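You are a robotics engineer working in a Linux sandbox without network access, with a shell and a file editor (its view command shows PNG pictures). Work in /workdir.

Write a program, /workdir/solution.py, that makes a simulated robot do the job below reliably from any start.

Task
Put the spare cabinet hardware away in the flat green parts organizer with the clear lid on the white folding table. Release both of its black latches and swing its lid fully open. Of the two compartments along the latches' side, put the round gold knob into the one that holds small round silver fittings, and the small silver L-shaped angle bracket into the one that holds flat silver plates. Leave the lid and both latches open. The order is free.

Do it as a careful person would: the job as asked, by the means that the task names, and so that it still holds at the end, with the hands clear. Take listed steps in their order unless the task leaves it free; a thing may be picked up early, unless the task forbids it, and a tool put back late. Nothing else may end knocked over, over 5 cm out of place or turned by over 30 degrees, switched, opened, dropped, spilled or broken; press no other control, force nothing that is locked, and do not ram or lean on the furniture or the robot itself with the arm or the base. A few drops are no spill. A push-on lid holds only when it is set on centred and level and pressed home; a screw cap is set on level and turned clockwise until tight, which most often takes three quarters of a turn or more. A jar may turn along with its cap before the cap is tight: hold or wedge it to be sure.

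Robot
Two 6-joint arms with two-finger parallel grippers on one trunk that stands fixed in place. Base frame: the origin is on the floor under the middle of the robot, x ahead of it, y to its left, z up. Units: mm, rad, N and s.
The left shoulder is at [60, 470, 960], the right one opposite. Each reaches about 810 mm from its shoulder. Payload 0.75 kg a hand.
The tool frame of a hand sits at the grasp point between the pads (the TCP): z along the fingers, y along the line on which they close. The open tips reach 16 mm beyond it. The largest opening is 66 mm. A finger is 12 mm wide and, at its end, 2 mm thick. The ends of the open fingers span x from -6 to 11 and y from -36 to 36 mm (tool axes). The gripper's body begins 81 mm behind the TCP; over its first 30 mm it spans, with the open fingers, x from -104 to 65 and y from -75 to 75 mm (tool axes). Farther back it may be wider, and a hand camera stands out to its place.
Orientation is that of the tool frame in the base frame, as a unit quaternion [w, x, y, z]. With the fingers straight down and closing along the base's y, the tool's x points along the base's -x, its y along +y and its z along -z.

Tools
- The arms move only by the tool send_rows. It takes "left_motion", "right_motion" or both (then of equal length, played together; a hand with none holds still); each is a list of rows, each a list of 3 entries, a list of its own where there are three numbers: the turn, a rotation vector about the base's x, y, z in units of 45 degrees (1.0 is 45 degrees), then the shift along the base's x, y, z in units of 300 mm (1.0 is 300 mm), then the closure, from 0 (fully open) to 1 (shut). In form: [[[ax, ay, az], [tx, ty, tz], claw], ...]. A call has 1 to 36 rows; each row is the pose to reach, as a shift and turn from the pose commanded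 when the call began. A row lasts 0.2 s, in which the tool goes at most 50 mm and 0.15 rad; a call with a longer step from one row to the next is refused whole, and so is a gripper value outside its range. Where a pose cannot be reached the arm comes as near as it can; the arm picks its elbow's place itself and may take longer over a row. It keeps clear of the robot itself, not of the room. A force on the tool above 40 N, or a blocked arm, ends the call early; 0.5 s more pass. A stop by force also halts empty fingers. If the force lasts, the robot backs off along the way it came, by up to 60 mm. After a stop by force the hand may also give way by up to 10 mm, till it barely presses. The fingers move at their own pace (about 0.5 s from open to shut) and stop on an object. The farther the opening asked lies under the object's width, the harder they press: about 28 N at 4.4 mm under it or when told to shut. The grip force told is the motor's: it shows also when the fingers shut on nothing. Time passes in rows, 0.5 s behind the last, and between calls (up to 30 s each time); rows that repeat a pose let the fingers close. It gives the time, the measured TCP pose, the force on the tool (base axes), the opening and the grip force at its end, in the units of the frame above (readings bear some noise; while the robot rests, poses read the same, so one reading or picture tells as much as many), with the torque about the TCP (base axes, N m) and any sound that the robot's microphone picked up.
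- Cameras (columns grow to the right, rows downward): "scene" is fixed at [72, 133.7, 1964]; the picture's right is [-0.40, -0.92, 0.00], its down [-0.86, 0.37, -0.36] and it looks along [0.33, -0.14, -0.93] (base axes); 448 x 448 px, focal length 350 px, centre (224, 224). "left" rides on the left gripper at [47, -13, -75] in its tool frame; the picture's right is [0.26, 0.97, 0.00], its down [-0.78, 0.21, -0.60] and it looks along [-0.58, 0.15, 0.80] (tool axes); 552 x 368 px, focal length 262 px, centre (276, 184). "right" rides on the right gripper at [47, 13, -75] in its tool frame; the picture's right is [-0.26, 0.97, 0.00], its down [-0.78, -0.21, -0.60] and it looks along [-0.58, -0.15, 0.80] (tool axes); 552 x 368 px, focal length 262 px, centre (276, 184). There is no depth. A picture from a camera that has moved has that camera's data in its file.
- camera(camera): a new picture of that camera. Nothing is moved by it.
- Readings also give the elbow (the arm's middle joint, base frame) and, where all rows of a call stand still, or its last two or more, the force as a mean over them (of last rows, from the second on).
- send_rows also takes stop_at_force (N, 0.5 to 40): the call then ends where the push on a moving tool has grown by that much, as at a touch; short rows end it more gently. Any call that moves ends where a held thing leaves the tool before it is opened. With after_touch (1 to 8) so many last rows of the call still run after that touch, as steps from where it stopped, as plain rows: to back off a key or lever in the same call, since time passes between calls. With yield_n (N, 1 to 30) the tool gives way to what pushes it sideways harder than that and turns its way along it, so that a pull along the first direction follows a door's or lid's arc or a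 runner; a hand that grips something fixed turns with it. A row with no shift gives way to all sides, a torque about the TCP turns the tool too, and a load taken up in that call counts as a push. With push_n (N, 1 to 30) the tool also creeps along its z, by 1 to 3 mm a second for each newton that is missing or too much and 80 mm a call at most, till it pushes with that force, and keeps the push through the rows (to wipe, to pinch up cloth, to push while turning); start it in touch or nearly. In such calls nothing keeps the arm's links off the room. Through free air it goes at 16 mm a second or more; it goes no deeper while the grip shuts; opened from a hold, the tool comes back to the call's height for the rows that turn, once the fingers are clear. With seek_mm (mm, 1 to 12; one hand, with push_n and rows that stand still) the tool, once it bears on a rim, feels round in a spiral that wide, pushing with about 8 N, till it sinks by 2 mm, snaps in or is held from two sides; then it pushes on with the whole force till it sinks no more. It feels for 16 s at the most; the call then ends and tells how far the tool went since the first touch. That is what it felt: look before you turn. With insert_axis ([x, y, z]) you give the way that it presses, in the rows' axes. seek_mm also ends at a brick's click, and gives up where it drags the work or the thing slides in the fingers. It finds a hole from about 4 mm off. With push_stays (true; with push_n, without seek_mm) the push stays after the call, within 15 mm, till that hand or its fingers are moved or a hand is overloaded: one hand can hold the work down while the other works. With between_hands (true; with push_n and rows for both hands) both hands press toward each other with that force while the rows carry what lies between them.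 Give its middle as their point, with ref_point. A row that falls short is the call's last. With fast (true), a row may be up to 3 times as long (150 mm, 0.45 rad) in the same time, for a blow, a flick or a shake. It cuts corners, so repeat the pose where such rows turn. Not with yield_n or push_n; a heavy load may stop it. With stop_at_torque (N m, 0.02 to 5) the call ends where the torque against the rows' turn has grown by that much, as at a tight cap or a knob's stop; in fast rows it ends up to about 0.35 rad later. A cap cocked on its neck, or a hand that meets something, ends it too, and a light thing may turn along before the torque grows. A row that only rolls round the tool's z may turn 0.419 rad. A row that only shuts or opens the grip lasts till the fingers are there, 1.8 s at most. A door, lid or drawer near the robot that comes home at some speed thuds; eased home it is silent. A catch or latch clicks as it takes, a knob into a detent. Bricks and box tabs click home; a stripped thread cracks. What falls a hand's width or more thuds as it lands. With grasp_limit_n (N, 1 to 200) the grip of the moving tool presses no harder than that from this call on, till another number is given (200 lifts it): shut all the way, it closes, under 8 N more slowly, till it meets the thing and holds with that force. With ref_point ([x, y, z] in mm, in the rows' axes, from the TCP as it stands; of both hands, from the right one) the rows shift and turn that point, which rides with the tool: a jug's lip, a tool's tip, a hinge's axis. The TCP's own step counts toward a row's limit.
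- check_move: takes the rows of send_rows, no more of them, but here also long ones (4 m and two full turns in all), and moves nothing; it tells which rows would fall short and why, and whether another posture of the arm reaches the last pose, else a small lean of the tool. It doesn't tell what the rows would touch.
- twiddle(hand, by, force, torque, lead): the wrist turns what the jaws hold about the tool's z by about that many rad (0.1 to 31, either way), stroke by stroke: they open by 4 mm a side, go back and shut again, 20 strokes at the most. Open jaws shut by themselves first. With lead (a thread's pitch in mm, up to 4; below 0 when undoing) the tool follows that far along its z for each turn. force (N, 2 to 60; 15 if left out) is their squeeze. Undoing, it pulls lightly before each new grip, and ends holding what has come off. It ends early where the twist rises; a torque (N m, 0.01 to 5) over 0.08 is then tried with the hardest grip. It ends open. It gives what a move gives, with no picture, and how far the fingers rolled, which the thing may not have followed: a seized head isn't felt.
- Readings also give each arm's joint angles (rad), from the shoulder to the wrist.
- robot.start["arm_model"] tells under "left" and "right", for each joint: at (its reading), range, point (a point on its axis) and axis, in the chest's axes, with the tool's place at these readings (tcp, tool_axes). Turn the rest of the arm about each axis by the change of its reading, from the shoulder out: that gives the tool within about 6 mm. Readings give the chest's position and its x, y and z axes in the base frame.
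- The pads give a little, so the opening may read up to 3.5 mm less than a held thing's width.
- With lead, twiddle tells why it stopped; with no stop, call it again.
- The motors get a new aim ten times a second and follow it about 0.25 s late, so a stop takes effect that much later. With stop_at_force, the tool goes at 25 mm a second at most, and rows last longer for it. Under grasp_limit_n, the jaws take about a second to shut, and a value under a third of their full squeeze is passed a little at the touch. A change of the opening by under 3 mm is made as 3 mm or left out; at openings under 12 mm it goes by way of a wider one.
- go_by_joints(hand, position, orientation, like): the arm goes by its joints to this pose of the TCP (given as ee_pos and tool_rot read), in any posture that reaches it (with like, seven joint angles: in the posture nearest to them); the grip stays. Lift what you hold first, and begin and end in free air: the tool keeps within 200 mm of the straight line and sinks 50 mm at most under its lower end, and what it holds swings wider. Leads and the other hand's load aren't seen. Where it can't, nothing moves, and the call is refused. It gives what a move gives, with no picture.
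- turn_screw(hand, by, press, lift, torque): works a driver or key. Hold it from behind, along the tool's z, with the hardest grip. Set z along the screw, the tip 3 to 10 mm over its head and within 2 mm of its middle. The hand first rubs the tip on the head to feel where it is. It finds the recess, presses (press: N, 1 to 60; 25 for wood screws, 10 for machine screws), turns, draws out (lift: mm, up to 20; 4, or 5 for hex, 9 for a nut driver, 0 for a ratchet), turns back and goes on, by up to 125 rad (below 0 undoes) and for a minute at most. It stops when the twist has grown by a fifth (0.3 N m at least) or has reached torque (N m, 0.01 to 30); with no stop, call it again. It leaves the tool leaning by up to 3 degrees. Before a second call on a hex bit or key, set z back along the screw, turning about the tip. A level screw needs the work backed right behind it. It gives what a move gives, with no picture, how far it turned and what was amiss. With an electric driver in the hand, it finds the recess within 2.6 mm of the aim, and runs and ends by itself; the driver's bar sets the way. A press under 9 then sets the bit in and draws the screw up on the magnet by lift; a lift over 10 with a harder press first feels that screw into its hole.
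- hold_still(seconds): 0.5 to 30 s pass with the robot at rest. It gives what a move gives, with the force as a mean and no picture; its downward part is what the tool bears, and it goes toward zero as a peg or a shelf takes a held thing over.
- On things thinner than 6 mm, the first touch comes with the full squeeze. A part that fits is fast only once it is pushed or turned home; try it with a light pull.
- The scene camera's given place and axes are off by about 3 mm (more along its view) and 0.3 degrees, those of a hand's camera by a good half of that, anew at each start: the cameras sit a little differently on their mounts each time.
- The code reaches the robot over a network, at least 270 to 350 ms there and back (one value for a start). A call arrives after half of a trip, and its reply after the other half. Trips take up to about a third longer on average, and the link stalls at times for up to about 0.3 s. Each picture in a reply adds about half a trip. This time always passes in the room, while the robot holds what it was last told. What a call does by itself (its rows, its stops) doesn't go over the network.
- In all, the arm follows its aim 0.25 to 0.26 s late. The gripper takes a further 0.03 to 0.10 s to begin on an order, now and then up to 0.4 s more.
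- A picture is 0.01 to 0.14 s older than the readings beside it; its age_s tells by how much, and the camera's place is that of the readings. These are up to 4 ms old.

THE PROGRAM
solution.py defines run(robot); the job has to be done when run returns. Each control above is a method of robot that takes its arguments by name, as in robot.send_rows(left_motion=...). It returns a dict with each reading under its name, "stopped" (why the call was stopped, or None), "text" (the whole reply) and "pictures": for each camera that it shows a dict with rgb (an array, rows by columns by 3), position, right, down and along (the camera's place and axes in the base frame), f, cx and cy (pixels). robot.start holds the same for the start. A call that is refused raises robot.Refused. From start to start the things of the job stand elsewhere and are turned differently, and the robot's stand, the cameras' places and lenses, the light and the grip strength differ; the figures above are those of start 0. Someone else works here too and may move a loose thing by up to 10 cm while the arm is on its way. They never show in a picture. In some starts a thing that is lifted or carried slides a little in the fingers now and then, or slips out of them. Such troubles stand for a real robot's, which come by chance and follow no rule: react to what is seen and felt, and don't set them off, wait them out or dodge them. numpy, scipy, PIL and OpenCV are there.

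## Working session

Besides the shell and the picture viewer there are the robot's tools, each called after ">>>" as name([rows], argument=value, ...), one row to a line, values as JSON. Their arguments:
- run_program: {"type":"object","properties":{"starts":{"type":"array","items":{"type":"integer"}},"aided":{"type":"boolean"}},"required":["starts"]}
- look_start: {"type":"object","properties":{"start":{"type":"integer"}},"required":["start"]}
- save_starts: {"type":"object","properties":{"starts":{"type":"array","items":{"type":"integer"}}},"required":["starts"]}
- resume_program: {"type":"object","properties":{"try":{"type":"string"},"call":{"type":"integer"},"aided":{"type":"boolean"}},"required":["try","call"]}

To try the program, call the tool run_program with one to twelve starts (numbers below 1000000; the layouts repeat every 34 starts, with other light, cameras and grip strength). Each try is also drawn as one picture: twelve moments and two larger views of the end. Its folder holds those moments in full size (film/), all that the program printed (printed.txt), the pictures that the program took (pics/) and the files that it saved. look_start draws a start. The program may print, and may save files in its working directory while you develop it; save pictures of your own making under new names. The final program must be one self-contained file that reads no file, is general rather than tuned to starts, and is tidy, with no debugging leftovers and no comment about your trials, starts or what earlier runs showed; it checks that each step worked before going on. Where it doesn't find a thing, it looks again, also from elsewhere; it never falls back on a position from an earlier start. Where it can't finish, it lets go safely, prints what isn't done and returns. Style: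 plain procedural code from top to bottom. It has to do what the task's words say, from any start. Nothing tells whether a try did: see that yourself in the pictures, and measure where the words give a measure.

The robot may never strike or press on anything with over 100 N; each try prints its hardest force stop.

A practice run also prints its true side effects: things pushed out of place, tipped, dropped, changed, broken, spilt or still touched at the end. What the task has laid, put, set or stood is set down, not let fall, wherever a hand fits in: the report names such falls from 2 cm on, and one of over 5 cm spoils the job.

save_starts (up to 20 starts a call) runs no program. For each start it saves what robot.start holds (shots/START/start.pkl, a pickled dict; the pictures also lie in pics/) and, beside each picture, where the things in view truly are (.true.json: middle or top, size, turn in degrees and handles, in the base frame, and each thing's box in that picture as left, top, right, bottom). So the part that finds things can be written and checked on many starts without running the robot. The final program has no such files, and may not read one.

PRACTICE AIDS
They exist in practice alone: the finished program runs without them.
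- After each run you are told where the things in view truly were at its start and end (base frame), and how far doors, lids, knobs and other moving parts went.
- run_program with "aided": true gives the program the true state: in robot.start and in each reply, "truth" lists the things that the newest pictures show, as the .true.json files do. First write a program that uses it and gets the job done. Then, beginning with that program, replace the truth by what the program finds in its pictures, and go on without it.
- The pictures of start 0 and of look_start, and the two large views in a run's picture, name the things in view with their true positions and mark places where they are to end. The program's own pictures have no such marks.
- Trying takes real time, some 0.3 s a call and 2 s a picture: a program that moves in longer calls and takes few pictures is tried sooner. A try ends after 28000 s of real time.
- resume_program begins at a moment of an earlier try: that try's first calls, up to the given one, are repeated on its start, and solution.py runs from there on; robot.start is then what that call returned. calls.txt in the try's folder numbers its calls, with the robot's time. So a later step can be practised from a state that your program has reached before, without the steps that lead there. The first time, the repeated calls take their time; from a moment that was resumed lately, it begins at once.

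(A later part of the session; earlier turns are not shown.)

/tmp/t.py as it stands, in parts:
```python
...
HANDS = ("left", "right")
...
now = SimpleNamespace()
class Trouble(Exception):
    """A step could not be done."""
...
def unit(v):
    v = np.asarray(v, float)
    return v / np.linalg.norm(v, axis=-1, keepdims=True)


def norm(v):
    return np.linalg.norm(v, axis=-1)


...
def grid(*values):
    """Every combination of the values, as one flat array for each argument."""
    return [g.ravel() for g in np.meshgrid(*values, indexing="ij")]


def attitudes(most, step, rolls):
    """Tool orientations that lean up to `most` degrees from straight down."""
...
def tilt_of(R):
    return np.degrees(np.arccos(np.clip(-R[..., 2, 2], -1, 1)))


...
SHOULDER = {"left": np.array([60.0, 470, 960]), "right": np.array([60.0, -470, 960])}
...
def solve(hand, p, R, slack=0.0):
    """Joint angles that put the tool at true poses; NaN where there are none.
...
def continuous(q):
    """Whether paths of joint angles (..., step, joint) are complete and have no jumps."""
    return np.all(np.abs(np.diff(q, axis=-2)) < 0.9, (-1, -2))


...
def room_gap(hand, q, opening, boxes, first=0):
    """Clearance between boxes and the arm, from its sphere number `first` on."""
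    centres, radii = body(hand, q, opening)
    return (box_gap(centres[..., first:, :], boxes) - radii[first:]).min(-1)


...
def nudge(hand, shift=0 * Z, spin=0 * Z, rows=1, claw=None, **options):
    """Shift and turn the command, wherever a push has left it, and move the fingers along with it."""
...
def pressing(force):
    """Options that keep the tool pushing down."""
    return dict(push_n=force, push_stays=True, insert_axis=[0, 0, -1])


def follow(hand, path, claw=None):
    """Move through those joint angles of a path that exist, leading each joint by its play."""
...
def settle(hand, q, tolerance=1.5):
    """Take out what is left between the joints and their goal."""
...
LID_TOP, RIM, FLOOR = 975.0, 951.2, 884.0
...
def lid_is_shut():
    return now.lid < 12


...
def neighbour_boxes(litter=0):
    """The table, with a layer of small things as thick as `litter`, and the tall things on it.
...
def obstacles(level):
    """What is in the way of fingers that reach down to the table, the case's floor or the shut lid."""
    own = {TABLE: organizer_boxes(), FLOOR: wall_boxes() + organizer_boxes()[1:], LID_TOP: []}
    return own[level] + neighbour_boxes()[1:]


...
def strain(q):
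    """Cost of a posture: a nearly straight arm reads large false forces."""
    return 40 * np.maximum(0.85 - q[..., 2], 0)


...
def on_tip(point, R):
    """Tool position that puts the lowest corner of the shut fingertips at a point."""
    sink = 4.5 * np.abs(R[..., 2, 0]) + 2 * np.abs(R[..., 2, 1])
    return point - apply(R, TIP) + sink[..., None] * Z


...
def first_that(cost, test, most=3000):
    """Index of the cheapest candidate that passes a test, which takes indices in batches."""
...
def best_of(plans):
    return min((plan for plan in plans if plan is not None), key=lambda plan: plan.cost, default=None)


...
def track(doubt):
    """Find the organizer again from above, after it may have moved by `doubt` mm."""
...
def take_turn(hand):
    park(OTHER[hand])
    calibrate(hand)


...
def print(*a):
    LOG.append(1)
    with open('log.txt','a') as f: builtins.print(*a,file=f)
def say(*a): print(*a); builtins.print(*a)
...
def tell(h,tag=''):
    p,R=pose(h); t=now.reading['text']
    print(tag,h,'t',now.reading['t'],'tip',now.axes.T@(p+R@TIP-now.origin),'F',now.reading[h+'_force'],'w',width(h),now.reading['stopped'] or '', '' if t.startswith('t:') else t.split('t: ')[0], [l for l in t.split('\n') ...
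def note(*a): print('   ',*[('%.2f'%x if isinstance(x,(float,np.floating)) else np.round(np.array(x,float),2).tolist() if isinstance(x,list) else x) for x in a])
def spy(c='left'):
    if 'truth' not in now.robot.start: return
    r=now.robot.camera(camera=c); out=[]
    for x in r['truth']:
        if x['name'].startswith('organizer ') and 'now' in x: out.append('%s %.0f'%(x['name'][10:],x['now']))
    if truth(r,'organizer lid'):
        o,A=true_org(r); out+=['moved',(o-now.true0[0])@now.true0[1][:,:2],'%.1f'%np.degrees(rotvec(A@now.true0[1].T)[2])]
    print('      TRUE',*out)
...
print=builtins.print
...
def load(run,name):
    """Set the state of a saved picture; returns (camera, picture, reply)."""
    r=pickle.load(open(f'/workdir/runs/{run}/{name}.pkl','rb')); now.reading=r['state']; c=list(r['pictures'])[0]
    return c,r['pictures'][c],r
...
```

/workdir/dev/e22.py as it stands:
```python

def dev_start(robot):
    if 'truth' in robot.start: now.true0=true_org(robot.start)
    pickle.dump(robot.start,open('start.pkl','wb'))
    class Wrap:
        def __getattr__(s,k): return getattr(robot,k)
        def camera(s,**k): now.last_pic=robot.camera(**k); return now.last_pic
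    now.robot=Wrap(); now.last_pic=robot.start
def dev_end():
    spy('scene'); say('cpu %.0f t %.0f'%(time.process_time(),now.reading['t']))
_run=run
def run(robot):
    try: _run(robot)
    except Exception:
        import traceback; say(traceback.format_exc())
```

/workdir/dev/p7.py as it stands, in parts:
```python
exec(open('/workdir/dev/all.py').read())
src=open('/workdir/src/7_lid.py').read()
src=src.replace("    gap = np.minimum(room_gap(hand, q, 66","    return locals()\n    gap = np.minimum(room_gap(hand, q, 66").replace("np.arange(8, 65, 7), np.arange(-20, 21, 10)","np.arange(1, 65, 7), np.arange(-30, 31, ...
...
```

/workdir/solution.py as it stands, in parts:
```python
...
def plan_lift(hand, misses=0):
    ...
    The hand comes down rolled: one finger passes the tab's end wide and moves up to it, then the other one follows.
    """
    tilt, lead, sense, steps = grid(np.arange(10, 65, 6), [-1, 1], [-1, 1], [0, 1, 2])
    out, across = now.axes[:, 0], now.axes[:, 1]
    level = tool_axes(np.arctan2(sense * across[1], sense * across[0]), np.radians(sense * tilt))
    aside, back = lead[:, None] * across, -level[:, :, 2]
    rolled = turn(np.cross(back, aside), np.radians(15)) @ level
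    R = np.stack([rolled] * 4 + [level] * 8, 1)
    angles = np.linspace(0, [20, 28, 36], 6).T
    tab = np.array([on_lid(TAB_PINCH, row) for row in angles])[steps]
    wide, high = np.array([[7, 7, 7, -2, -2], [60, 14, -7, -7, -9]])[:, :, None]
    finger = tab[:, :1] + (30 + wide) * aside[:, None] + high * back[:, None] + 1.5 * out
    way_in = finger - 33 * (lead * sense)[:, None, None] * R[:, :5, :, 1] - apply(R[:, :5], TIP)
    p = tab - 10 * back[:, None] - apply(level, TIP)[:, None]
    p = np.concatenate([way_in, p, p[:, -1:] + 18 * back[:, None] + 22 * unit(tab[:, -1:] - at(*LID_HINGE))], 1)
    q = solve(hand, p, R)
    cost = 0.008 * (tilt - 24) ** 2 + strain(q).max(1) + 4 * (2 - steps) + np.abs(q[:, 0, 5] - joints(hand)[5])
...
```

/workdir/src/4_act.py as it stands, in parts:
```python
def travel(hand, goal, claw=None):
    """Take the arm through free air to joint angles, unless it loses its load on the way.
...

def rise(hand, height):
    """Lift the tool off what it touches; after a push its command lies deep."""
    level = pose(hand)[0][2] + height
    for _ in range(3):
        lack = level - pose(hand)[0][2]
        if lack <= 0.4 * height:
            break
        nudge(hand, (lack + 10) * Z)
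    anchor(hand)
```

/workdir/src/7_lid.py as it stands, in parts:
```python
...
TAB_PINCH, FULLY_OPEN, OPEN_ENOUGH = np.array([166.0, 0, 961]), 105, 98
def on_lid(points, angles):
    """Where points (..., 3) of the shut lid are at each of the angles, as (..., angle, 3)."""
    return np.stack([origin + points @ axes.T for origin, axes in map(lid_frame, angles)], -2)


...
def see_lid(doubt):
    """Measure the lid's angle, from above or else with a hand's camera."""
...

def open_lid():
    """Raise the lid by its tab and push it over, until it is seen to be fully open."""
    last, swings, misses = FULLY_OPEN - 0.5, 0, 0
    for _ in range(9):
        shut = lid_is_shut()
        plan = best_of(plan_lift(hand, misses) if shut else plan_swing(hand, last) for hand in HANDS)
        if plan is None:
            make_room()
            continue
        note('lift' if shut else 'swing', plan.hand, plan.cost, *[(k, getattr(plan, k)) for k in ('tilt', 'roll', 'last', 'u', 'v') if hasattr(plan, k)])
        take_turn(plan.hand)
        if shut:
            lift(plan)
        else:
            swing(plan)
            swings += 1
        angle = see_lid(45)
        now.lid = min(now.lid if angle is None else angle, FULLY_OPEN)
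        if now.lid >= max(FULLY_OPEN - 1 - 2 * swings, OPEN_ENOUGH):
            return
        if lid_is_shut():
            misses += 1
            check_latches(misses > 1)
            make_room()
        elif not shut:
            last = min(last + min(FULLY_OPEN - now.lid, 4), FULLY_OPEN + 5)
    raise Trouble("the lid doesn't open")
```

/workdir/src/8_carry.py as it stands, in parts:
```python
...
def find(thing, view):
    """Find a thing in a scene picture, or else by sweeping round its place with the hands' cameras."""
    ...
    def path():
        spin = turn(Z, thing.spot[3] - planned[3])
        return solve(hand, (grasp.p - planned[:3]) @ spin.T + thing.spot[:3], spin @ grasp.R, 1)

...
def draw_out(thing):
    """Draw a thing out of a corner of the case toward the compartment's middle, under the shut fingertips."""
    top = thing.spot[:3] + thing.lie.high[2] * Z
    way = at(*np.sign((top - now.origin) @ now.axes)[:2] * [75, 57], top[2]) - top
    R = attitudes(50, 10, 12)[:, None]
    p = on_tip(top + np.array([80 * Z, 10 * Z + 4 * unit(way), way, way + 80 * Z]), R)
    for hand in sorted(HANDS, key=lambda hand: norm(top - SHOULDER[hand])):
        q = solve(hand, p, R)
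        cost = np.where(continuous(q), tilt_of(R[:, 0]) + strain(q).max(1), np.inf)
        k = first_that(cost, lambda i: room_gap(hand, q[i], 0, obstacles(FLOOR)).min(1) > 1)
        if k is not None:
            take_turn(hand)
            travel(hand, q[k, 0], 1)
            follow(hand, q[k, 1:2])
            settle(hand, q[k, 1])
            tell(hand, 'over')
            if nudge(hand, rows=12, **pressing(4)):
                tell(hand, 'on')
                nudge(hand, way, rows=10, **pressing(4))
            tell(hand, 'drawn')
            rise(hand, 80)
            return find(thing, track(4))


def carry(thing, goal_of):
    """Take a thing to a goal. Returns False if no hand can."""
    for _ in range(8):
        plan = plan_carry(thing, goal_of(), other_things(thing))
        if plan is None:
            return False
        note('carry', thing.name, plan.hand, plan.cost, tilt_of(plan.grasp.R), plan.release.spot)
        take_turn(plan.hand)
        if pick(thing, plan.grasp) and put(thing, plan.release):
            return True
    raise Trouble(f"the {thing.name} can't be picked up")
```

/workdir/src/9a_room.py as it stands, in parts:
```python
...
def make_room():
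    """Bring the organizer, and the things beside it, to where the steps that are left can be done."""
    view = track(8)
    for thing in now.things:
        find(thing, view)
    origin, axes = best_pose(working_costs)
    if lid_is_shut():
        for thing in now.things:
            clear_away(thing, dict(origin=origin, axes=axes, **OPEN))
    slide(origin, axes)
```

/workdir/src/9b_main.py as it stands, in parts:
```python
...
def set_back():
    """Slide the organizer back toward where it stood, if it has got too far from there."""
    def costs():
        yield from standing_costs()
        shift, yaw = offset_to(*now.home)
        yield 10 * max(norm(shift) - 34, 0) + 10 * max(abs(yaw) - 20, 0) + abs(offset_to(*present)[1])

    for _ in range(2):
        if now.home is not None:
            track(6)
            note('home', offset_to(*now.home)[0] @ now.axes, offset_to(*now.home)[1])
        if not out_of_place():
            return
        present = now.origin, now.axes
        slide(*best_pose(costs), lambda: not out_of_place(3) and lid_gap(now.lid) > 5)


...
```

```bash
cd /workdir; export OMP_NUM_THREADS=1; python - <<'EOF'
def sub(f,a,b,n=1):
    s=open(f).read(); assert s.count(a)==n,(f,a,s.count(a)); open(f,'w').write(s.replace(a,b))
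sub('src/4_act.py','''def rise(hand, height):''','''def plan_stroke(points, boxes, spare):
    """A hand and the joint angles that lead its shut fingertips through some points, or None."""
    R = attitudes(50, 10, 12)[:, None]
    for hand in sorted(HANDS, key=lambda hand: norm(points[0] - SHOULDER[hand])):
        q = solve(hand, on_tip(points, R), R)
        cost = np.where(continuous(q), tilt_of(R[:, 0]) + strain(q).max(1), np.inf)
        k = first_that(cost, lambda i: room_gap(hand, q[i], 0, boxes).min(1) > spare)
        if k is not None:
            return SimpleNamespace(hand=hand, path=q[k], cost=cost[k])
    return None


def rise(hand, height):''')
s=open('src/8_carry.py').read()
a=s.index('    R = attitudes(50, 10, 12)[:, None]\n    p = on_tip(top'); b=s.index('def carry(thing')
s=s[:a]+'''    plan = plan_stroke(top + np.array([80 * Z, 10 * Z + 4 * unit(way), way, way + 80 * Z]), obstacles(FLOOR), 1)
    if plan is None:
        return
    take_turn(plan.hand)
    travel(plan.hand, plan.path[0], 1)
    follow(plan.hand, plan.path[1:2])
    settle(plan.hand, plan.path[1])
    tell(plan.hand, 'over')
    if nudge(plan.hand, rows=12, **pressing(4)):
        nudge(plan.hand, way, rows=10, **pressing(4))
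    tell(plan.hand, 'drawn')
    rise(plan.hand, 80)
    find(thing, track(4))


'''+s[b:]
open('src/8_carry.py','w').write(s)
sub('src/7_lid.py','''def open_lid():''','''def shut_if_ajar():
    """Press a lid that stands ajar shut again: only so can the organizer be slid, or the tab be pinched anew."""
    if not 5 < now.lid < 60:
        return
    strokes = on_lid(np.stack(grid([60, -10], [-70, 0, 70], [LID_TOP]), -1), np.linspace(now.lid + 15, 0, 6))
    plan = best_of(plan_stroke(points, neighbour_boxes(), 15) for points in strokes)
    if plan is not None:
        take_turn(plan.hand)
        travel(plan.hand, plan.path[0], 1)
        if follow(plan.hand, plan.path[1:]):
            settle(plan.hand, plan.path[-1], 3)
        tell(plan.hand, 'pressed shut')
        rise(plan.hand, 55)
        now.lid = 0
        now.lid = see_lid(60) or 0
        spy('scene')
    if not lid_is_shut():
        raise Trouble("the lid is stuck half open")


def open_lid():''')
sub('src/9a_room.py','''can be done."""
    view = track(8)''','''can be done."""
    shut_if_ajar()
    view = track(8)''')
sub('src/9b_main.py','''        present = now.origin, now.axes
''','''        shut_if_ajar()
        present = now.origin, now.axes
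''')
EOF
sed -n '/^def draw_out/,/^def carry/p' src/8_carry.py | head -8
cat > dev/e29.py <<'EOF'
# experiment: on odd starts the first swing plan is withheld (lid gets shut and lifted again)
_swing=plan_swing; _open=open_lid; _shut=shut_if_ajar; FLAG={'deny':False,'used':False}
def plan_swing(hand,last=FULLY_OPEN):
    if FLAG['deny'] and last!=FULLY_OPEN: return None
    return _swing(hand,last)
def shut_if_ajar():
    if 5<now.lid<60: FLAG['deny']=False
    _shut()
def open_lid():
    if not FLAG['used']: FLAG['deny']=FLAG['used']=True
    _open()
_run=run
def run(robot):
    try: _run(robot)
    except Exception:
        import traceback; say(traceback.format_exc())
EOF
./mk e29
```

```text
def draw_out(thing):
    """Draw a thing out of a corner of the case toward the compartment's middle, under the shut fingertips."""
    top = thing.spot[:3] + thing.lie.high[2] * Z
    way = at(*np.sign((top - now.origin) @ now.axes)[:2] * [75, 57], top[2]) - top
    plan = plan_stroke(top + np.array([80 * Z, 10 * Z + 4 * unit(way), way, way + 80 * Z]), obstacles(FLOOR), 1)
    if plan is None:
        return
    take_turn(plan.hand)
```

>>> run_program(starts=[1023,1057,1091,1046,1038,1036], aided=true)

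```text
start 1023: the program ran to its end; ended at 0 s after 0 calls; force stops 0; side effects: none; picture: runs/051_start1023/film.png
truly, at the start (base frame, mm): organizer left latch middle [600.0, -196.0, 957.0], turned to 0.0 degrees (shut 0.0, open 60.0); organizer right latch middle [518.0, -96.0, 957.0], turned to 0.0 degrees (shut 0.0, open 60.0); organizer lid middle [437.0, -246.0, 970.0], turned to -0.0 degrees (shut 0.0, open 105.0); brass cabinet knob middle [444.0, 15.0, 893.0], turned -28.0 degrees; organizer's front right compartment top [458.0, -155.0, 884.0], turned 131.0 degrees; angle bracket middle [345.0, 3.0, 900.0], turned -180.0 degrees; organizer's front left compartment top [531.0, -243.0, 884.0], turned 131.0 degrees; impact driver middle [430.0, -500.0, 1018.0], turned 10.0 degrees; impact driver chuck middle [509.0, -486.0, 1071.0], turned to 0.0 degrees (shut 0.0, open 360.0); impact driver battery middle [435.0, -499.0, 908.0], turned 10.0 degrees; door damper middle [390.0, -364.0, 891.0], turned 131.0 degrees; plinth clip pack middle [450.0, 390.0, 896.0], turned 0.0 degrees; impact driver battery release catch middle [494.0, -489.0, 908.0], turned to -0.0 degrees (shut 0.0, open 14.0); green parts cup middle [370.0, 260.0, 935.0], turned -90.0 degrees; fluted dowel middle [330.0, -291.0, 889.0], turned 134.0 degrees; door damper middle [439.0, -324.0, 891.0], turned 133.0 degrees
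truly, at the end (base frame, mm): organizer left latch middle [600.0, -196.0, 957.0], turned to 0.0 degrees (shut 0.0, open 60.0); organizer right latch middle [518.0, -96.0, 957.0], turned to 0.0 degrees (shut 0.0, open 60.0); organizer lid middle [437.0, -246.0, 970.0], turned to -0.0 degrees (shut 0.0, open 105.0); brass cabinet knob middle [444.0, 15.0, 893.0], turned -28.0 degrees; organizer's front right compartment top [458.0, -155.0, 884.0], turned 131.0 degrees; angle bracket middle [345.0, 3.0, 900.0], turned -180.0 degrees; organizer's front left compartment top [531.0, -243.0, 884.0], turned 131.0 degrees; impact driver middle [430.0, -500.0, 1018.0], turned 10.0 degrees; impact driver chuck middle [509.0, -486.0, 1071.0], turned to 0.0 degrees (shut 0.0, open 360.0); impact driver battery middle [435.0, -499.0, 908.0], turned 10.0 degrees; door damper middle [390.0, -364.0, 891.0], turned 131.0 degrees; plinth clip pack middle [450.0, 390.0, 896.0], turned 0.0 degrees; impact driver battery release catch middle [494.0, -489.0, 908.0], turned to -0.0 degrees (shut 0.0, open 14.0); green parts cup middle [370.0, 260.0, 935.0], turned -90.0 degrees; fluted dowel middle [330.0, -291.0, 889.0], turned 134.0 degrees; door damper middle [439.0, -324.0, 891.0], turned 133.0 degrees
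truly, parts that move: organizer left latch turns from 0 (shut) to 60 (open) degrees: 0 at the start, 0 to 0 on the way, 0 at the end; organizer right latch turns from 0 (shut) to 60 (open) degrees: 0 at the start, 0 to 0 on the way, 0 at the end; organizer lid turns from 0 (shut) to 105 (open) degrees: -0 at the start, -0 to -0 on the way, -0 at the end; impact driver chuck turns from 0 (shut) to 360 (open) degrees: 0 at the start, 0 to 0 on the way, 0 at the end; impact driver battery release catch turns from 0 (shut) to 14 (open) degrees: -0 at the start, -0 to -0 on the way, -0 at the end
Traceback (most recent call last):
  File "solution.py", line 2239, in run
    try: _run(robot)
         ~~~~^^^^^^^
  File "solution.py", line 2144, in run
    dev_start(robot)
    ^^^^^^^^^
NameError: name 'dev_start' is not defined

start 1057: the program ran to its end; ended at 0 s after 0 calls; force stops 0; side effects: none; picture: runs/051_start1057/film.png
truly, at the start (base frame, mm): organizer left latch middle [600.0, -196.0, 957.0], turned to 0.0 degrees (shut 0.0, open 60.0); organizer right latch middle [518.0, -96.0, 957.0], turned to 0.0 degrees (shut 0.0, open 60.0); organizer lid middle [437.0, -246.0, 970.0], turned to -0.0 degrees (shut 0.0, open 105.0); brass cabinet knob middle [444.0, 15.0, 893.0], turned -28.0 degrees; organizer's front right compartment top [458.0, -155.0, 884.0], turned 131.0 degrees; angle bracket middle [345.0, 3.0, 900.0], turned -180.0 degrees; organizer's front left compartment top [531.0, -243.0, 884.0], turned 131.0 degrees; impact driver middle [430.0, -500.0, 1018.0], turned 10.0 degrees; impact driver chuck middle [509.0, -486.0, 1071.0], turned to 0.0 degrees (shut 0.0, open 360.0); impact driver battery middle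 [435.0, -499.0, 908.0], turned 10.0 degrees; door damper middle [390.0, -364.0, 891.0], turned 131.0 degrees; plinth clip pack middle [450.0, 390.0, 896.0], turned 0.0 degrees; impact driver battery release catch middle [494.0, -489.0, 908.0], turned to -0.0 degrees (shut 0.0, open 14.0); green parts cup middle [370.0, 260.0, 935.0], turned -90.0 degrees; fluted dowel middle [330.0, -291.0, 889.0], turned 134.0 degrees; door damper middle [439.0, -324.0, 891.0], turned 133.0 degrees
truly, at the end (base frame, mm): organizer left latch middle [600.0, -196.0, 957.0], turned to 0.0 degrees (shut 0.0, open 60.0); organizer right latch middle [518.0, -96.0, 957.0], turned to 0.0 degrees (shut 0.0, open 60.0); organizer lid middle [437.0, -246.0, 970.0], turned to -0.0 degrees (shut 0.0, open 105.0); brass cabinet knob middle [444.0, 15.0, 893.0], turned -28.0 degrees; organizer's front right compartment top [458.0, -155.0, 884.0], turned 131.0 degrees; angle bracket middle [345.0, 3.0, 900.0], turned -180.0 degrees; organizer's front left compartment top [531.0, -243.0, 884.0], turned 131.0 degrees; impact driver middle [430.0, -500.0, 1018.0], turned 10.0 degrees; impact driver chuck middle [509.0, -486.0, 1071.0], turned to 0.0 degrees (shut 0.0, open 360.0); impact driver battery middle [435.0, -499.0, 908.0], turned 10.0 degrees; door damper middle [390.0, -364.0, 891.0], turned 131.0 degrees; plinth clip pack middle [450.0, 390.0, 896.0], turned 0.0 degrees; impact driver battery release catch middle [494.0, -489.0, 908.0], turned to -0.0 degrees (shut 0.0, open 14.0); green parts cup middle [370.0, 260.0, 935.0], turned -90.0 degrees; fluted dowel middle [330.0, -291.0, 889.0], turned 134.0 degrees; door damper middle [439.0, -324.0, 891.0], turned 133.0 degrees
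truly, parts that move: organizer left latch turns from 0 (shut) to 60 (open) degrees: 0 at the start, 0 to 0 on the way, 0 at the end; organizer right latch turns from 0 (shut) to 60 (open) degrees: 0 at the start, 0 to 0 on the way, 0 at the end; organizer lid turns from 0 (shut) to 105 (open) degrees: -0 at the start, -0 to -0 on the way, -0 at the end; impact driver chuck turns from 0 (shut) to 360 (open) degrees: 0 at the start, 0 to 0 on the way, 0 at the end; impact driver battery release catch turns from 0 (shut) to 14 (open) degrees: -0 at the start, -0 to -0 on the way, -0 at the end
Traceback (most recent call last):
  File "solution.py", line 2239, in run
    try: _run(robot)
         ~~~~^^^^^^^
  File "solution.py", line 2144, in run
    dev_start(robot)
    ^^^^^^^^^
NameError: name 'dev_start' is not defined

start 1091: the program ran to its end; ended at 0 s after 0 calls; force stops 0; side effects: none; picture: runs/051_start1091/film.png
truly, at the start (base frame, mm): organizer left latch middle [600.0, -196.0, 957.0], turned to 0.0 degrees (shut 0.0, open 60.0); organizer right latch middle [518.0, -96.0, 957.0], turned to 0.0 degrees (shut 0.0, open 60.0); organizer lid middle [437.0, -246.0, 970.0], turned to -0.0 degrees (shut 0.0, open 105.0); brass cabinet knob middle [444.0, 15.0, 893.0], turned -28.0 degrees; organizer's front right compartment top [458.0, -155.0, 884.0], turned 131.0 degrees; angle bracket middle [345.0, 3.0, 900.0], turned -180.0 degrees; organizer's front left compartment top [531.0, -243.0, 884.0], turned 131.0 degrees; impact driver middle [430.0, -500.0, 1018.0], turned 10.0 degrees; impact driver chuck middle [509.0, -486.0, 1071.0], turned to 0.0 degrees (shut 0.0, open 360.0); impact driver battery middle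 [435.0, -499.0, 908.0], turned 10.0 degrees; door damper middle [390.0, -364.0, 891.0], turned 131.0 degrees; plinth clip pack middle [450.0, 390.0, 896.0], turned 0.0 degrees; impact driver battery release catch middle [494.0, -489.0, 908.0], turned to -0.0 degrees (shut 0.0, open 14.0); green parts cup middle [370.0, 260.0, 935.0], turned -90.0 degrees; fluted dowel middle [330.0, -291.0, 889.0], turned 134.0 degrees; door damper middle [439.0, -324.0, 891.0], turned 133.0 degrees
truly, at the end (base frame, mm): organizer left latch middle [600.0, -196.0, 957.0], turned to 0.0 degrees (shut 0.0, open 60.0); organizer right latch middle [518.0, -96.0, 957.0], turned to 0.0 degrees (shut 0.0, open 60.0); organizer lid middle [437.0, -246.0, 970.0], turned to -0.0 degrees (shut 0.0, open 105.0); brass cabinet knob middle [444.0, 15.0, 893.0], turned -28.0 degrees; organizer's front right compartment top [458.0, -155.0, 884.0], turned 131.0 degrees; angle bracket middle [345.0, 3.0, 900.0], turned -180.0 degrees; organizer's front left compartment top [531.0, -243.0, 884.0], turned 131.0 degrees; impact driver middle [430.0, -500.0, 1018.0], turned 10.0 degrees; impact driver chuck middle [509.0, -486.0, 1071.0], turned to 0.0 degrees (shut 0.0, open 360.0); impact driver battery middle [435.0, -499.0, 908.0], turned 10.0 degrees; door damper middle [390.0, -364.0, 891.0], turned 131.0 degrees; plinth clip pack middle [450.0, 390.0, 896.0], turned 0.0 degrees; impact driver battery release catch middle [494.0, -489.0, 908.0], turned to -0.0 degrees (shut 0.0, open 14.0); green parts cup middle [370.0, 260.0, 935.0], turned -90.0 degrees; fluted dowel middle [330.0, -291.0, 889.0], turned 134.0 degrees; door damper middle [439.0, -324.0, 891.0], turned 133.0 degrees
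truly, parts that move: organizer left latch turns from 0 (shut) to 60 (open) degrees: 0 at the start, 0 to 0 on the way, 0 at the end; organizer right latch turns from 0 (shut) to 60 (open) degrees: 0 at the start, 0 to 0 on the way, 0 at the end; organizer lid turns from 0 (shut) to 105 (open) degrees: -0 at the start, -0 to -0 on the way, -0 at the end; impact driver chuck turns from 0 (shut) to 360 (open) degrees: 0 at the start, 0 to 0 on the way, 0 at the end; impact driver battery release catch turns from 0 (shut) to 14 (open) degrees: -0 at the start, -0 to -0 on the way, -0 at the end
Traceback (most recent call last):
  File "solution.py", line 2239, in run
    try: _run(robot)
         ~~~~^^^^^^^
  File "solution.py", line 2144, in run
    dev_start(robot)
    ^^^^^^^^^
NameError: name 'dev_start' is not defined

start 1046: the program ran to its end; ended at 0 s after 0 calls; force stops 0; side effects: none; picture: runs/051_start1046/film.png
truly, at the start (base frame, mm): organizer left latch middle [478.0, -144.0, 957.0], turned to 0.0 degrees (shut 0.0, open 60.0); organizer right latch middle [559.0, -43.0, 957.0], turned to 0.0 degrees (shut 0.0, open 60.0); organizer lid middle [395.0, 5.0, 970.0], turned to -0.0 degrees (shut 0.0, open 105.0); brass cabinet knob middle [364.0, 255.0, 893.0], turned -137.0 degrees; angle bracket middle [288.0, 237.0, 900.0], turned 34.0 degrees; organizer's front left compartment top [417.0, -86.0, 884.0], turned 53.0 degrees; green parts cup middle [320.0, 510.0, 935.0], turned -90.0 degrees; lid middle [550.0, -440.0, 1120.0], turned -90.0 degrees; impact driver middle [380.0, -250.0, 1018.0], turned 10.0 degrees; cam fitting middle [304.0, 496.0, 890.0], turned -88.0 degrees; cam fitting middle [336.0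, 494.0, 890.0], turned -93.0 degrees; cam fitting middle [305.0, 525.0, 890.0], turned -95.0 degrees; cam fitting middle [335.0, 525.0, 890.0], turned -93.0 degrees; carpenter pencil middle [317.0, 430.0, 883.0], turned 0.0 degrees; twist drill bit middle [300.0, -420.0, 884.0], turned -90.0 degrees; impact driver chuck middle [459.0, -236.0, 1071.0], turned to 0.0 degrees (shut 0.0, open 360.0)
truly, at the end (base frame, mm): organizer left latch middle [478.0, -144.0, 957.0], turned to 0.0 degrees (shut 0.0, open 60.0); organizer right latch middle [559.0, -43.0, 957.0], turned to 0.0 degrees (shut 0.0, open 60.0); organizer lid middle [395.0, 5.0, 970.0], turned to -0.0 degrees (shut 0.0, open 105.0); brass cabinet knob middle [364.0, 255.0, 893.0], turned -137.0 degrees; angle bracket middle [288.0, 237.0, 900.0], turned 34.0 degrees; organizer's front left compartment top [417.0, -86.0, 884.0], turned 53.0 degrees; green parts cup middle [320.0, 510.0, 935.0], turned -90.0 degrees; lid middle [550.0, -440.0, 1120.0], turned -90.0 degrees; impact driver middle [380.0, -250.0, 1018.0], turned 10.0 degrees; cam fitting middle [304.0, 496.0, 890.0], turned -88.0 degrees; cam fitting middle [336.0, 494.0, 890.0], turned -93.0 degrees; cam fitting middle [305.0, 525.0, 890.0], turned -95.0 degrees; cam fitting middle [335.0, 525.0, 890.0], turned -93.0 degrees; carpenter pencil middle [317.0, 430.0, 883.0], turned 0.0 degrees; twist drill bit middle [300.0, -420.0, 884.0], turned -90.0 degrees; impact driver chuck middle [459.0, -236.0, 1071.0], turned to 0.0 degrees (shut 0.0, open 360.0)
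truly, parts that move: organizer left latch turns from 0 (shut) to 60 (open) degrees: 0 at the start, 0 to 0 on the way, 0 at the end; organizer right latch turns from 0 (shut) to 60 (open) degrees: 0 at the start, 0 to 0 on the way, 0 at the end; organizer lid turns from 0 (shut) to 105 (open) degrees: -0 at the start, -0 to -0 on the way, -0 at the end; impact driver chuck turns from 0 (shut) to 360 (open) degrees: 0 at the start, 0 to 0 on the way, 0 at the end
Traceback (most recent call last):
  File "solution.py", line 2239, in run
    try: _run(robot)
         ~~~~^^^^^^^
  File "solution.py", line 2144, in run
    dev_start(robot)
    ^^^^^^^^^
NameError: name 'dev_start' is not defined

start 1038: the program ran to its end; ended at 0 s after 0 calls; force stops 0; side effects: none; picture: runs/051_start1038/film.png
truly, at the start (base frame, mm): organizer left latch middle [261.0, 158.0, 957.0], turned to 0.0 degrees (shut 0.0, open 60.0); organizer right latch middle [305.0, 36.0, 957.0], turned to 0.0 degrees (shut 0.0, open 60.0); organizer lid middle [431.0, 151.0, 970.0], turned to -0.0 degrees (shut 0.0, open 105.0); brass cabinet knob middle [459.0, 429.0, 893.0], turned 104.0 degrees; angle bracket middle [381.0, 369.0, 900.0], turned -116.0 degrees; organizer's front left compartment top [342.0, 179.0, 884.0], turned -68.0 degrees; cup hinge middle [400.0, 500.0, 888.0], turned -30.0 degrees; carpenter pencil middle [367.0, 580.0, 883.0], turned 0.0 degrees; green parts cup middle [370.0, 660.0, 935.0], turned -90.0 degrees; cam fitting middle [355.0, 675.0, 890.0], turned -95.0 degrees; twist drill bit middle [350.0, -270.0, 884.0], turned -90.0 degrees; cam fitting middle [385.0, 675.0, 890.0], turned -93.0 degrees; hinge pack middle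 [540.0, 552.0, 893.0], turned 1.0 degrees; hinge pack middle [560.0, 575.0, 919.0], turned 9.0 degrees; hinge mounting plate middle [363.0, 213.0, 889.0], turned -65.0 degrees; hinge leaflet middle [570.0, 455.0, 880.0], its own corners [[484.0, 490.0, 880.0], [511.0, 384.0, 880.0], [656.0, 420.0, 880.0], [629.0, 526.0, 881.0]], 100% lying open
truly, at the end (base frame, mm): organizer left latch middle [261.0, 158.0, 957.0], turned to 0.0 degrees (shut 0.0, open 60.0); organizer right latch middle [305.0, 36.0, 957.0], turned to 0.0 degrees (shut 0.0, open 60.0); organizer lid middle [431.0, 151.0, 970.0], turned to -0.0 degrees (shut 0.0, open 105.0); brass cabinet knob middle [459.0, 429.0, 893.0], turned 104.0 degrees; angle bracket middle [381.0, 369.0, 900.0], turned -116.0 degrees; organizer's front left compartment top [342.0, 179.0, 884.0], turned -68.0 degrees; cup hinge middle [400.0, 500.0, 888.0], turned -30.0 degrees; carpenter pencil middle [367.0, 580.0, 883.0], turned 0.0 degrees; green parts cup middle [370.0, 660.0, 935.0], turned -90.0 degrees; cam fitting middle [355.0, 675.0, 890.0], turned -95.0 degrees; twist drill bit middle [350.0, -270.0, 884.0], turned -90.0 degrees; cam fitting middle [385.0, 675.0, 890.0], turned -93.0 degrees; hinge pack middle [540.0, 552.0, 893.0], turned 1.0 degrees; hinge pack middle [560.0, 575.0, 919.0], turned 9.0 degrees; hinge mounting plate middle [363.0, 213.0, 889.0], turned -65.0 degrees; hinge leaflet middle [570.0, 455.0, 880.0], its own corners [[484.0, 490.0, 880.0], [511.0, 384.0, 880.0], [656.0, 420.0, 880.0], [629.0, 526.0, 881.0]], 100% lying open
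truly, parts that move: organizer left latch turns from 0 (shut) to 60 (open) degrees: 0 at the start, 0 to 0 on the way, 0 at the end; organizer right latch turns from 0 (shut) to 60 (open) degrees: 0 at the start, 0 to 0 on the way, 0 at the end; organizer lid turns from 0 (shut) to 105 (open) degrees: -0 at the start, -0 to -0 on the way, -0 at the end
Traceback (most recent call last):
  File "solution.py", line 2239, in run
    try: _run(robot)
         ~~~~^^^^^^^
  File "solution.py", line 2144, in run
    dev_start(robot)
    ^^^^^^^^^
NameError: name 'dev_start' is not defined

start 1036: the program ran to its end; ended at 0 s after 0 calls; force stops 0; side effects: none; picture: runs/051_start1036/film.png
truly, at the start (base frame, mm): organizer left latch middle [571.0, 92.0, 957.0], turned to 0.0 degrees (shut 0.0, open 60.0); organizer right latch middle [441.0, 82.0, 957.0], turned to 0.0 degrees (shut 0.0, open 60.0); organizer lid middle [519.0, -70.0, 970.0], turned to -0.0 degrees (shut 0.0, open 105.0); brass cabinet knob middle [437.0, 180.0, 893.0], turned -3.0 degrees; organizer's front right compartment top [456.0, -1.0, 884.0], turned -173.0 degrees; angle bracket middle [488.0, 138.0, 900.0], turned 66.0 degrees; organizer's front left compartment top [570.0, 8.0, 884.0], turned -173.0 degrees; impact driver middle [480.0, -350.0, 1018.0], turned 10.0 degrees; impact driver direction switch middle [491.0, -352.0, 1039.0], slid to 0.0 (shut 0.0, open 7.0); green parts cup middle [420.0, 410.0, 935.0], turned -90.0 degrees; impact driver trigger middle [513.0, -344.0, 1025.0], slid to -0.0 (shut 0.0, open 8.0); twist drill bit middle [400.0, -520.0, 884.0], turned -90.0 degrees; cam fitting middle [435.0, 425.0, 890.0], turned -93.0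 degrees; impact driver chuck middle [559.0, -336.0, 1071.0], turned to 0.0 degrees (shut 0.0, open 360.0); carpenter pencil middle [417.0, 330.0, 883.0], turned 0.0 degrees; impact driver battery middle [485.0, -349.0, 908.0], turned 10.0 degrees
truly, at the end (base frame, mm): organizer left latch middle [571.0, 92.0, 957.0], turned to 0.0 degrees (shut 0.0, open 60.0); organizer right latch middle [441.0, 82.0, 957.0], turned to 0.0 degrees (shut 0.0, open 60.0); organizer lid middle [519.0, -70.0, 970.0], turned to -0.0 degrees (shut 0.0, open 105.0); brass cabinet knob middle [437.0, 180.0, 893.0], turned -3.0 degrees; organizer's front right compartment top [456.0, -1.0, 884.0], turned -173.0 degrees; angle bracket middle [488.0, 138.0, 900.0], turned 66.0 degrees; organizer's front left compartment top [570.0, 8.0, 884.0], turned -173.0 degrees; impact driver middle [480.0, -350.0, 1018.0], turned 10.0 degrees; impact driver direction switch middle [491.0, -352.0, 1039.0], slid to 0.0 (shut 0.0, open 7.0); green parts cup middle [420.0, 410.0, 935.0], turned -90.0 degrees; impact driver trigger middle [513.0, -344.0, 1025.0], slid to -0.0 (shut 0.0, open 8.0); twist drill bit middle [400.0, -520.0, 884.0], turned -90.0 degrees; cam fitting middle [435.0, 425.0, 890.0], turned -93.0 degrees; impact driver chuck middle [559.0, -336.0, 1071.0], turned to 0.0 degrees (shut 0.0, open 360.0); carpenter pencil middle [417.0, 330.0, 883.0], turned 0.0 degrees; impact driver battery middle [485.0, -349.0, 908.0], turned 10.0 degrees
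truly, parts that move: organizer left latch turns from 0 (shut) to 60 (open) degrees: 0 at the start, 0 to 0 on the way, 0 at the end; organizer right latch turns from 0 (shut) to 60 (open) degrees: 0 at the start, 0 to 0 on the way, 0 at the end; organizer lid turns from 0 (shut) to 105 (open) degrees: -0 at the start, -0 to -0 on the way, -0 at the end; impact driver direction switch slides from 0 (shut) to 7 (open) mm: 0 at the start, 0 to 0 on the way, 0 at the end; impact driver trigger slides from 0 (shut) to 8 (open) mm: -0 at the start, -0 to -0 on the way, -0 at the end; impact driver chuck turns from 0 (shut) to 360 (open) degrees: 0 at the start, 0 to 0 on the way, 0 at the end
Traceback (most recent call last):
  File "solution.py", line 2239, in run
    try: _run(robot)
         ~~~~^^^^^^^
  File "solution.py", line 2144, in run
    dev_start(robot)
    ^^^^^^^^^
NameError: name 'dev_start' is not defined
```

```bash
cd /workdir; export OMP_NUM_THREADS=1; python - <<'EOF'
import pickle
s=pickle.load(open('shots/1023/start.pkl','rb')); x=float(s['pictures']['scene']['position'][0])
open('dev/e29.py','w').write(open('dev/e22.py').read()+f'''
# experiment: one start natural, layout 3 otherwise with a low lift, other layouts with the first swing withheld
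LIFTS=[20,28,36]
_swing=plan_swing; _open=open_lid; _shut=shut_if_ajar; FLAG={{'deny':False,'used':False}}
def plan_swing(hand,last=FULLY_OPEN):
    if FLAG['deny'] and last!=FULLY_OPEN: return None
    return _swing(hand,last)
def shut_if_ajar():
    if 5<now.lid<60: FLAG['deny']=False
    _shut()
def open_lid():
    if not FLAG['used']:
        FLAG['used']=True
        if abs(now.robot.start['pictures']['scene']['position'][0]-{x})<1e-6: note('MODE natural')
        elif now.home[0][1]<-200: LIFTS[:]=[15,15,15]; note('MODE low')
        else: FLAG['deny']=True; note('MODE deny')
    _open()
''')
EOF
./mk e29; sed -i 's/np.linspace(0, \[20, 28, 36\], 6)/np.linspace(0, LIFTS, 6)/' solution.py; grep -c LIFTS solution.py
cat > dev/chk.py <<'EOF'
import ast,builtins,sys
t=ast.parse(open(sys.argv[1]).read())
d={n.id for n in ast.walk(t) if isinstance(n,ast.Name) and isinstance(n.ctx,ast.Store)}|{n.name for n in ast.walk(t) if isinstance(n,(ast.FunctionDef,ast.ClassDef,ast.ExceptHandler))}|{n.arg for n in ast.walk(t) if isinstance(n,ast.arg)}|{(a.asname or a.name) for n in ast.walk(t) if isinstance(n,(ast.Import,ast.ImportFrom)) for a in n.names}
print('undefined:',{n.id for n in ast.walk(t) if isinstance(n,ast.Name)}-d-set(dir(builtins)))
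EOF
python dev/chk.py solution.py
```

```text
3
undefined: set()
```

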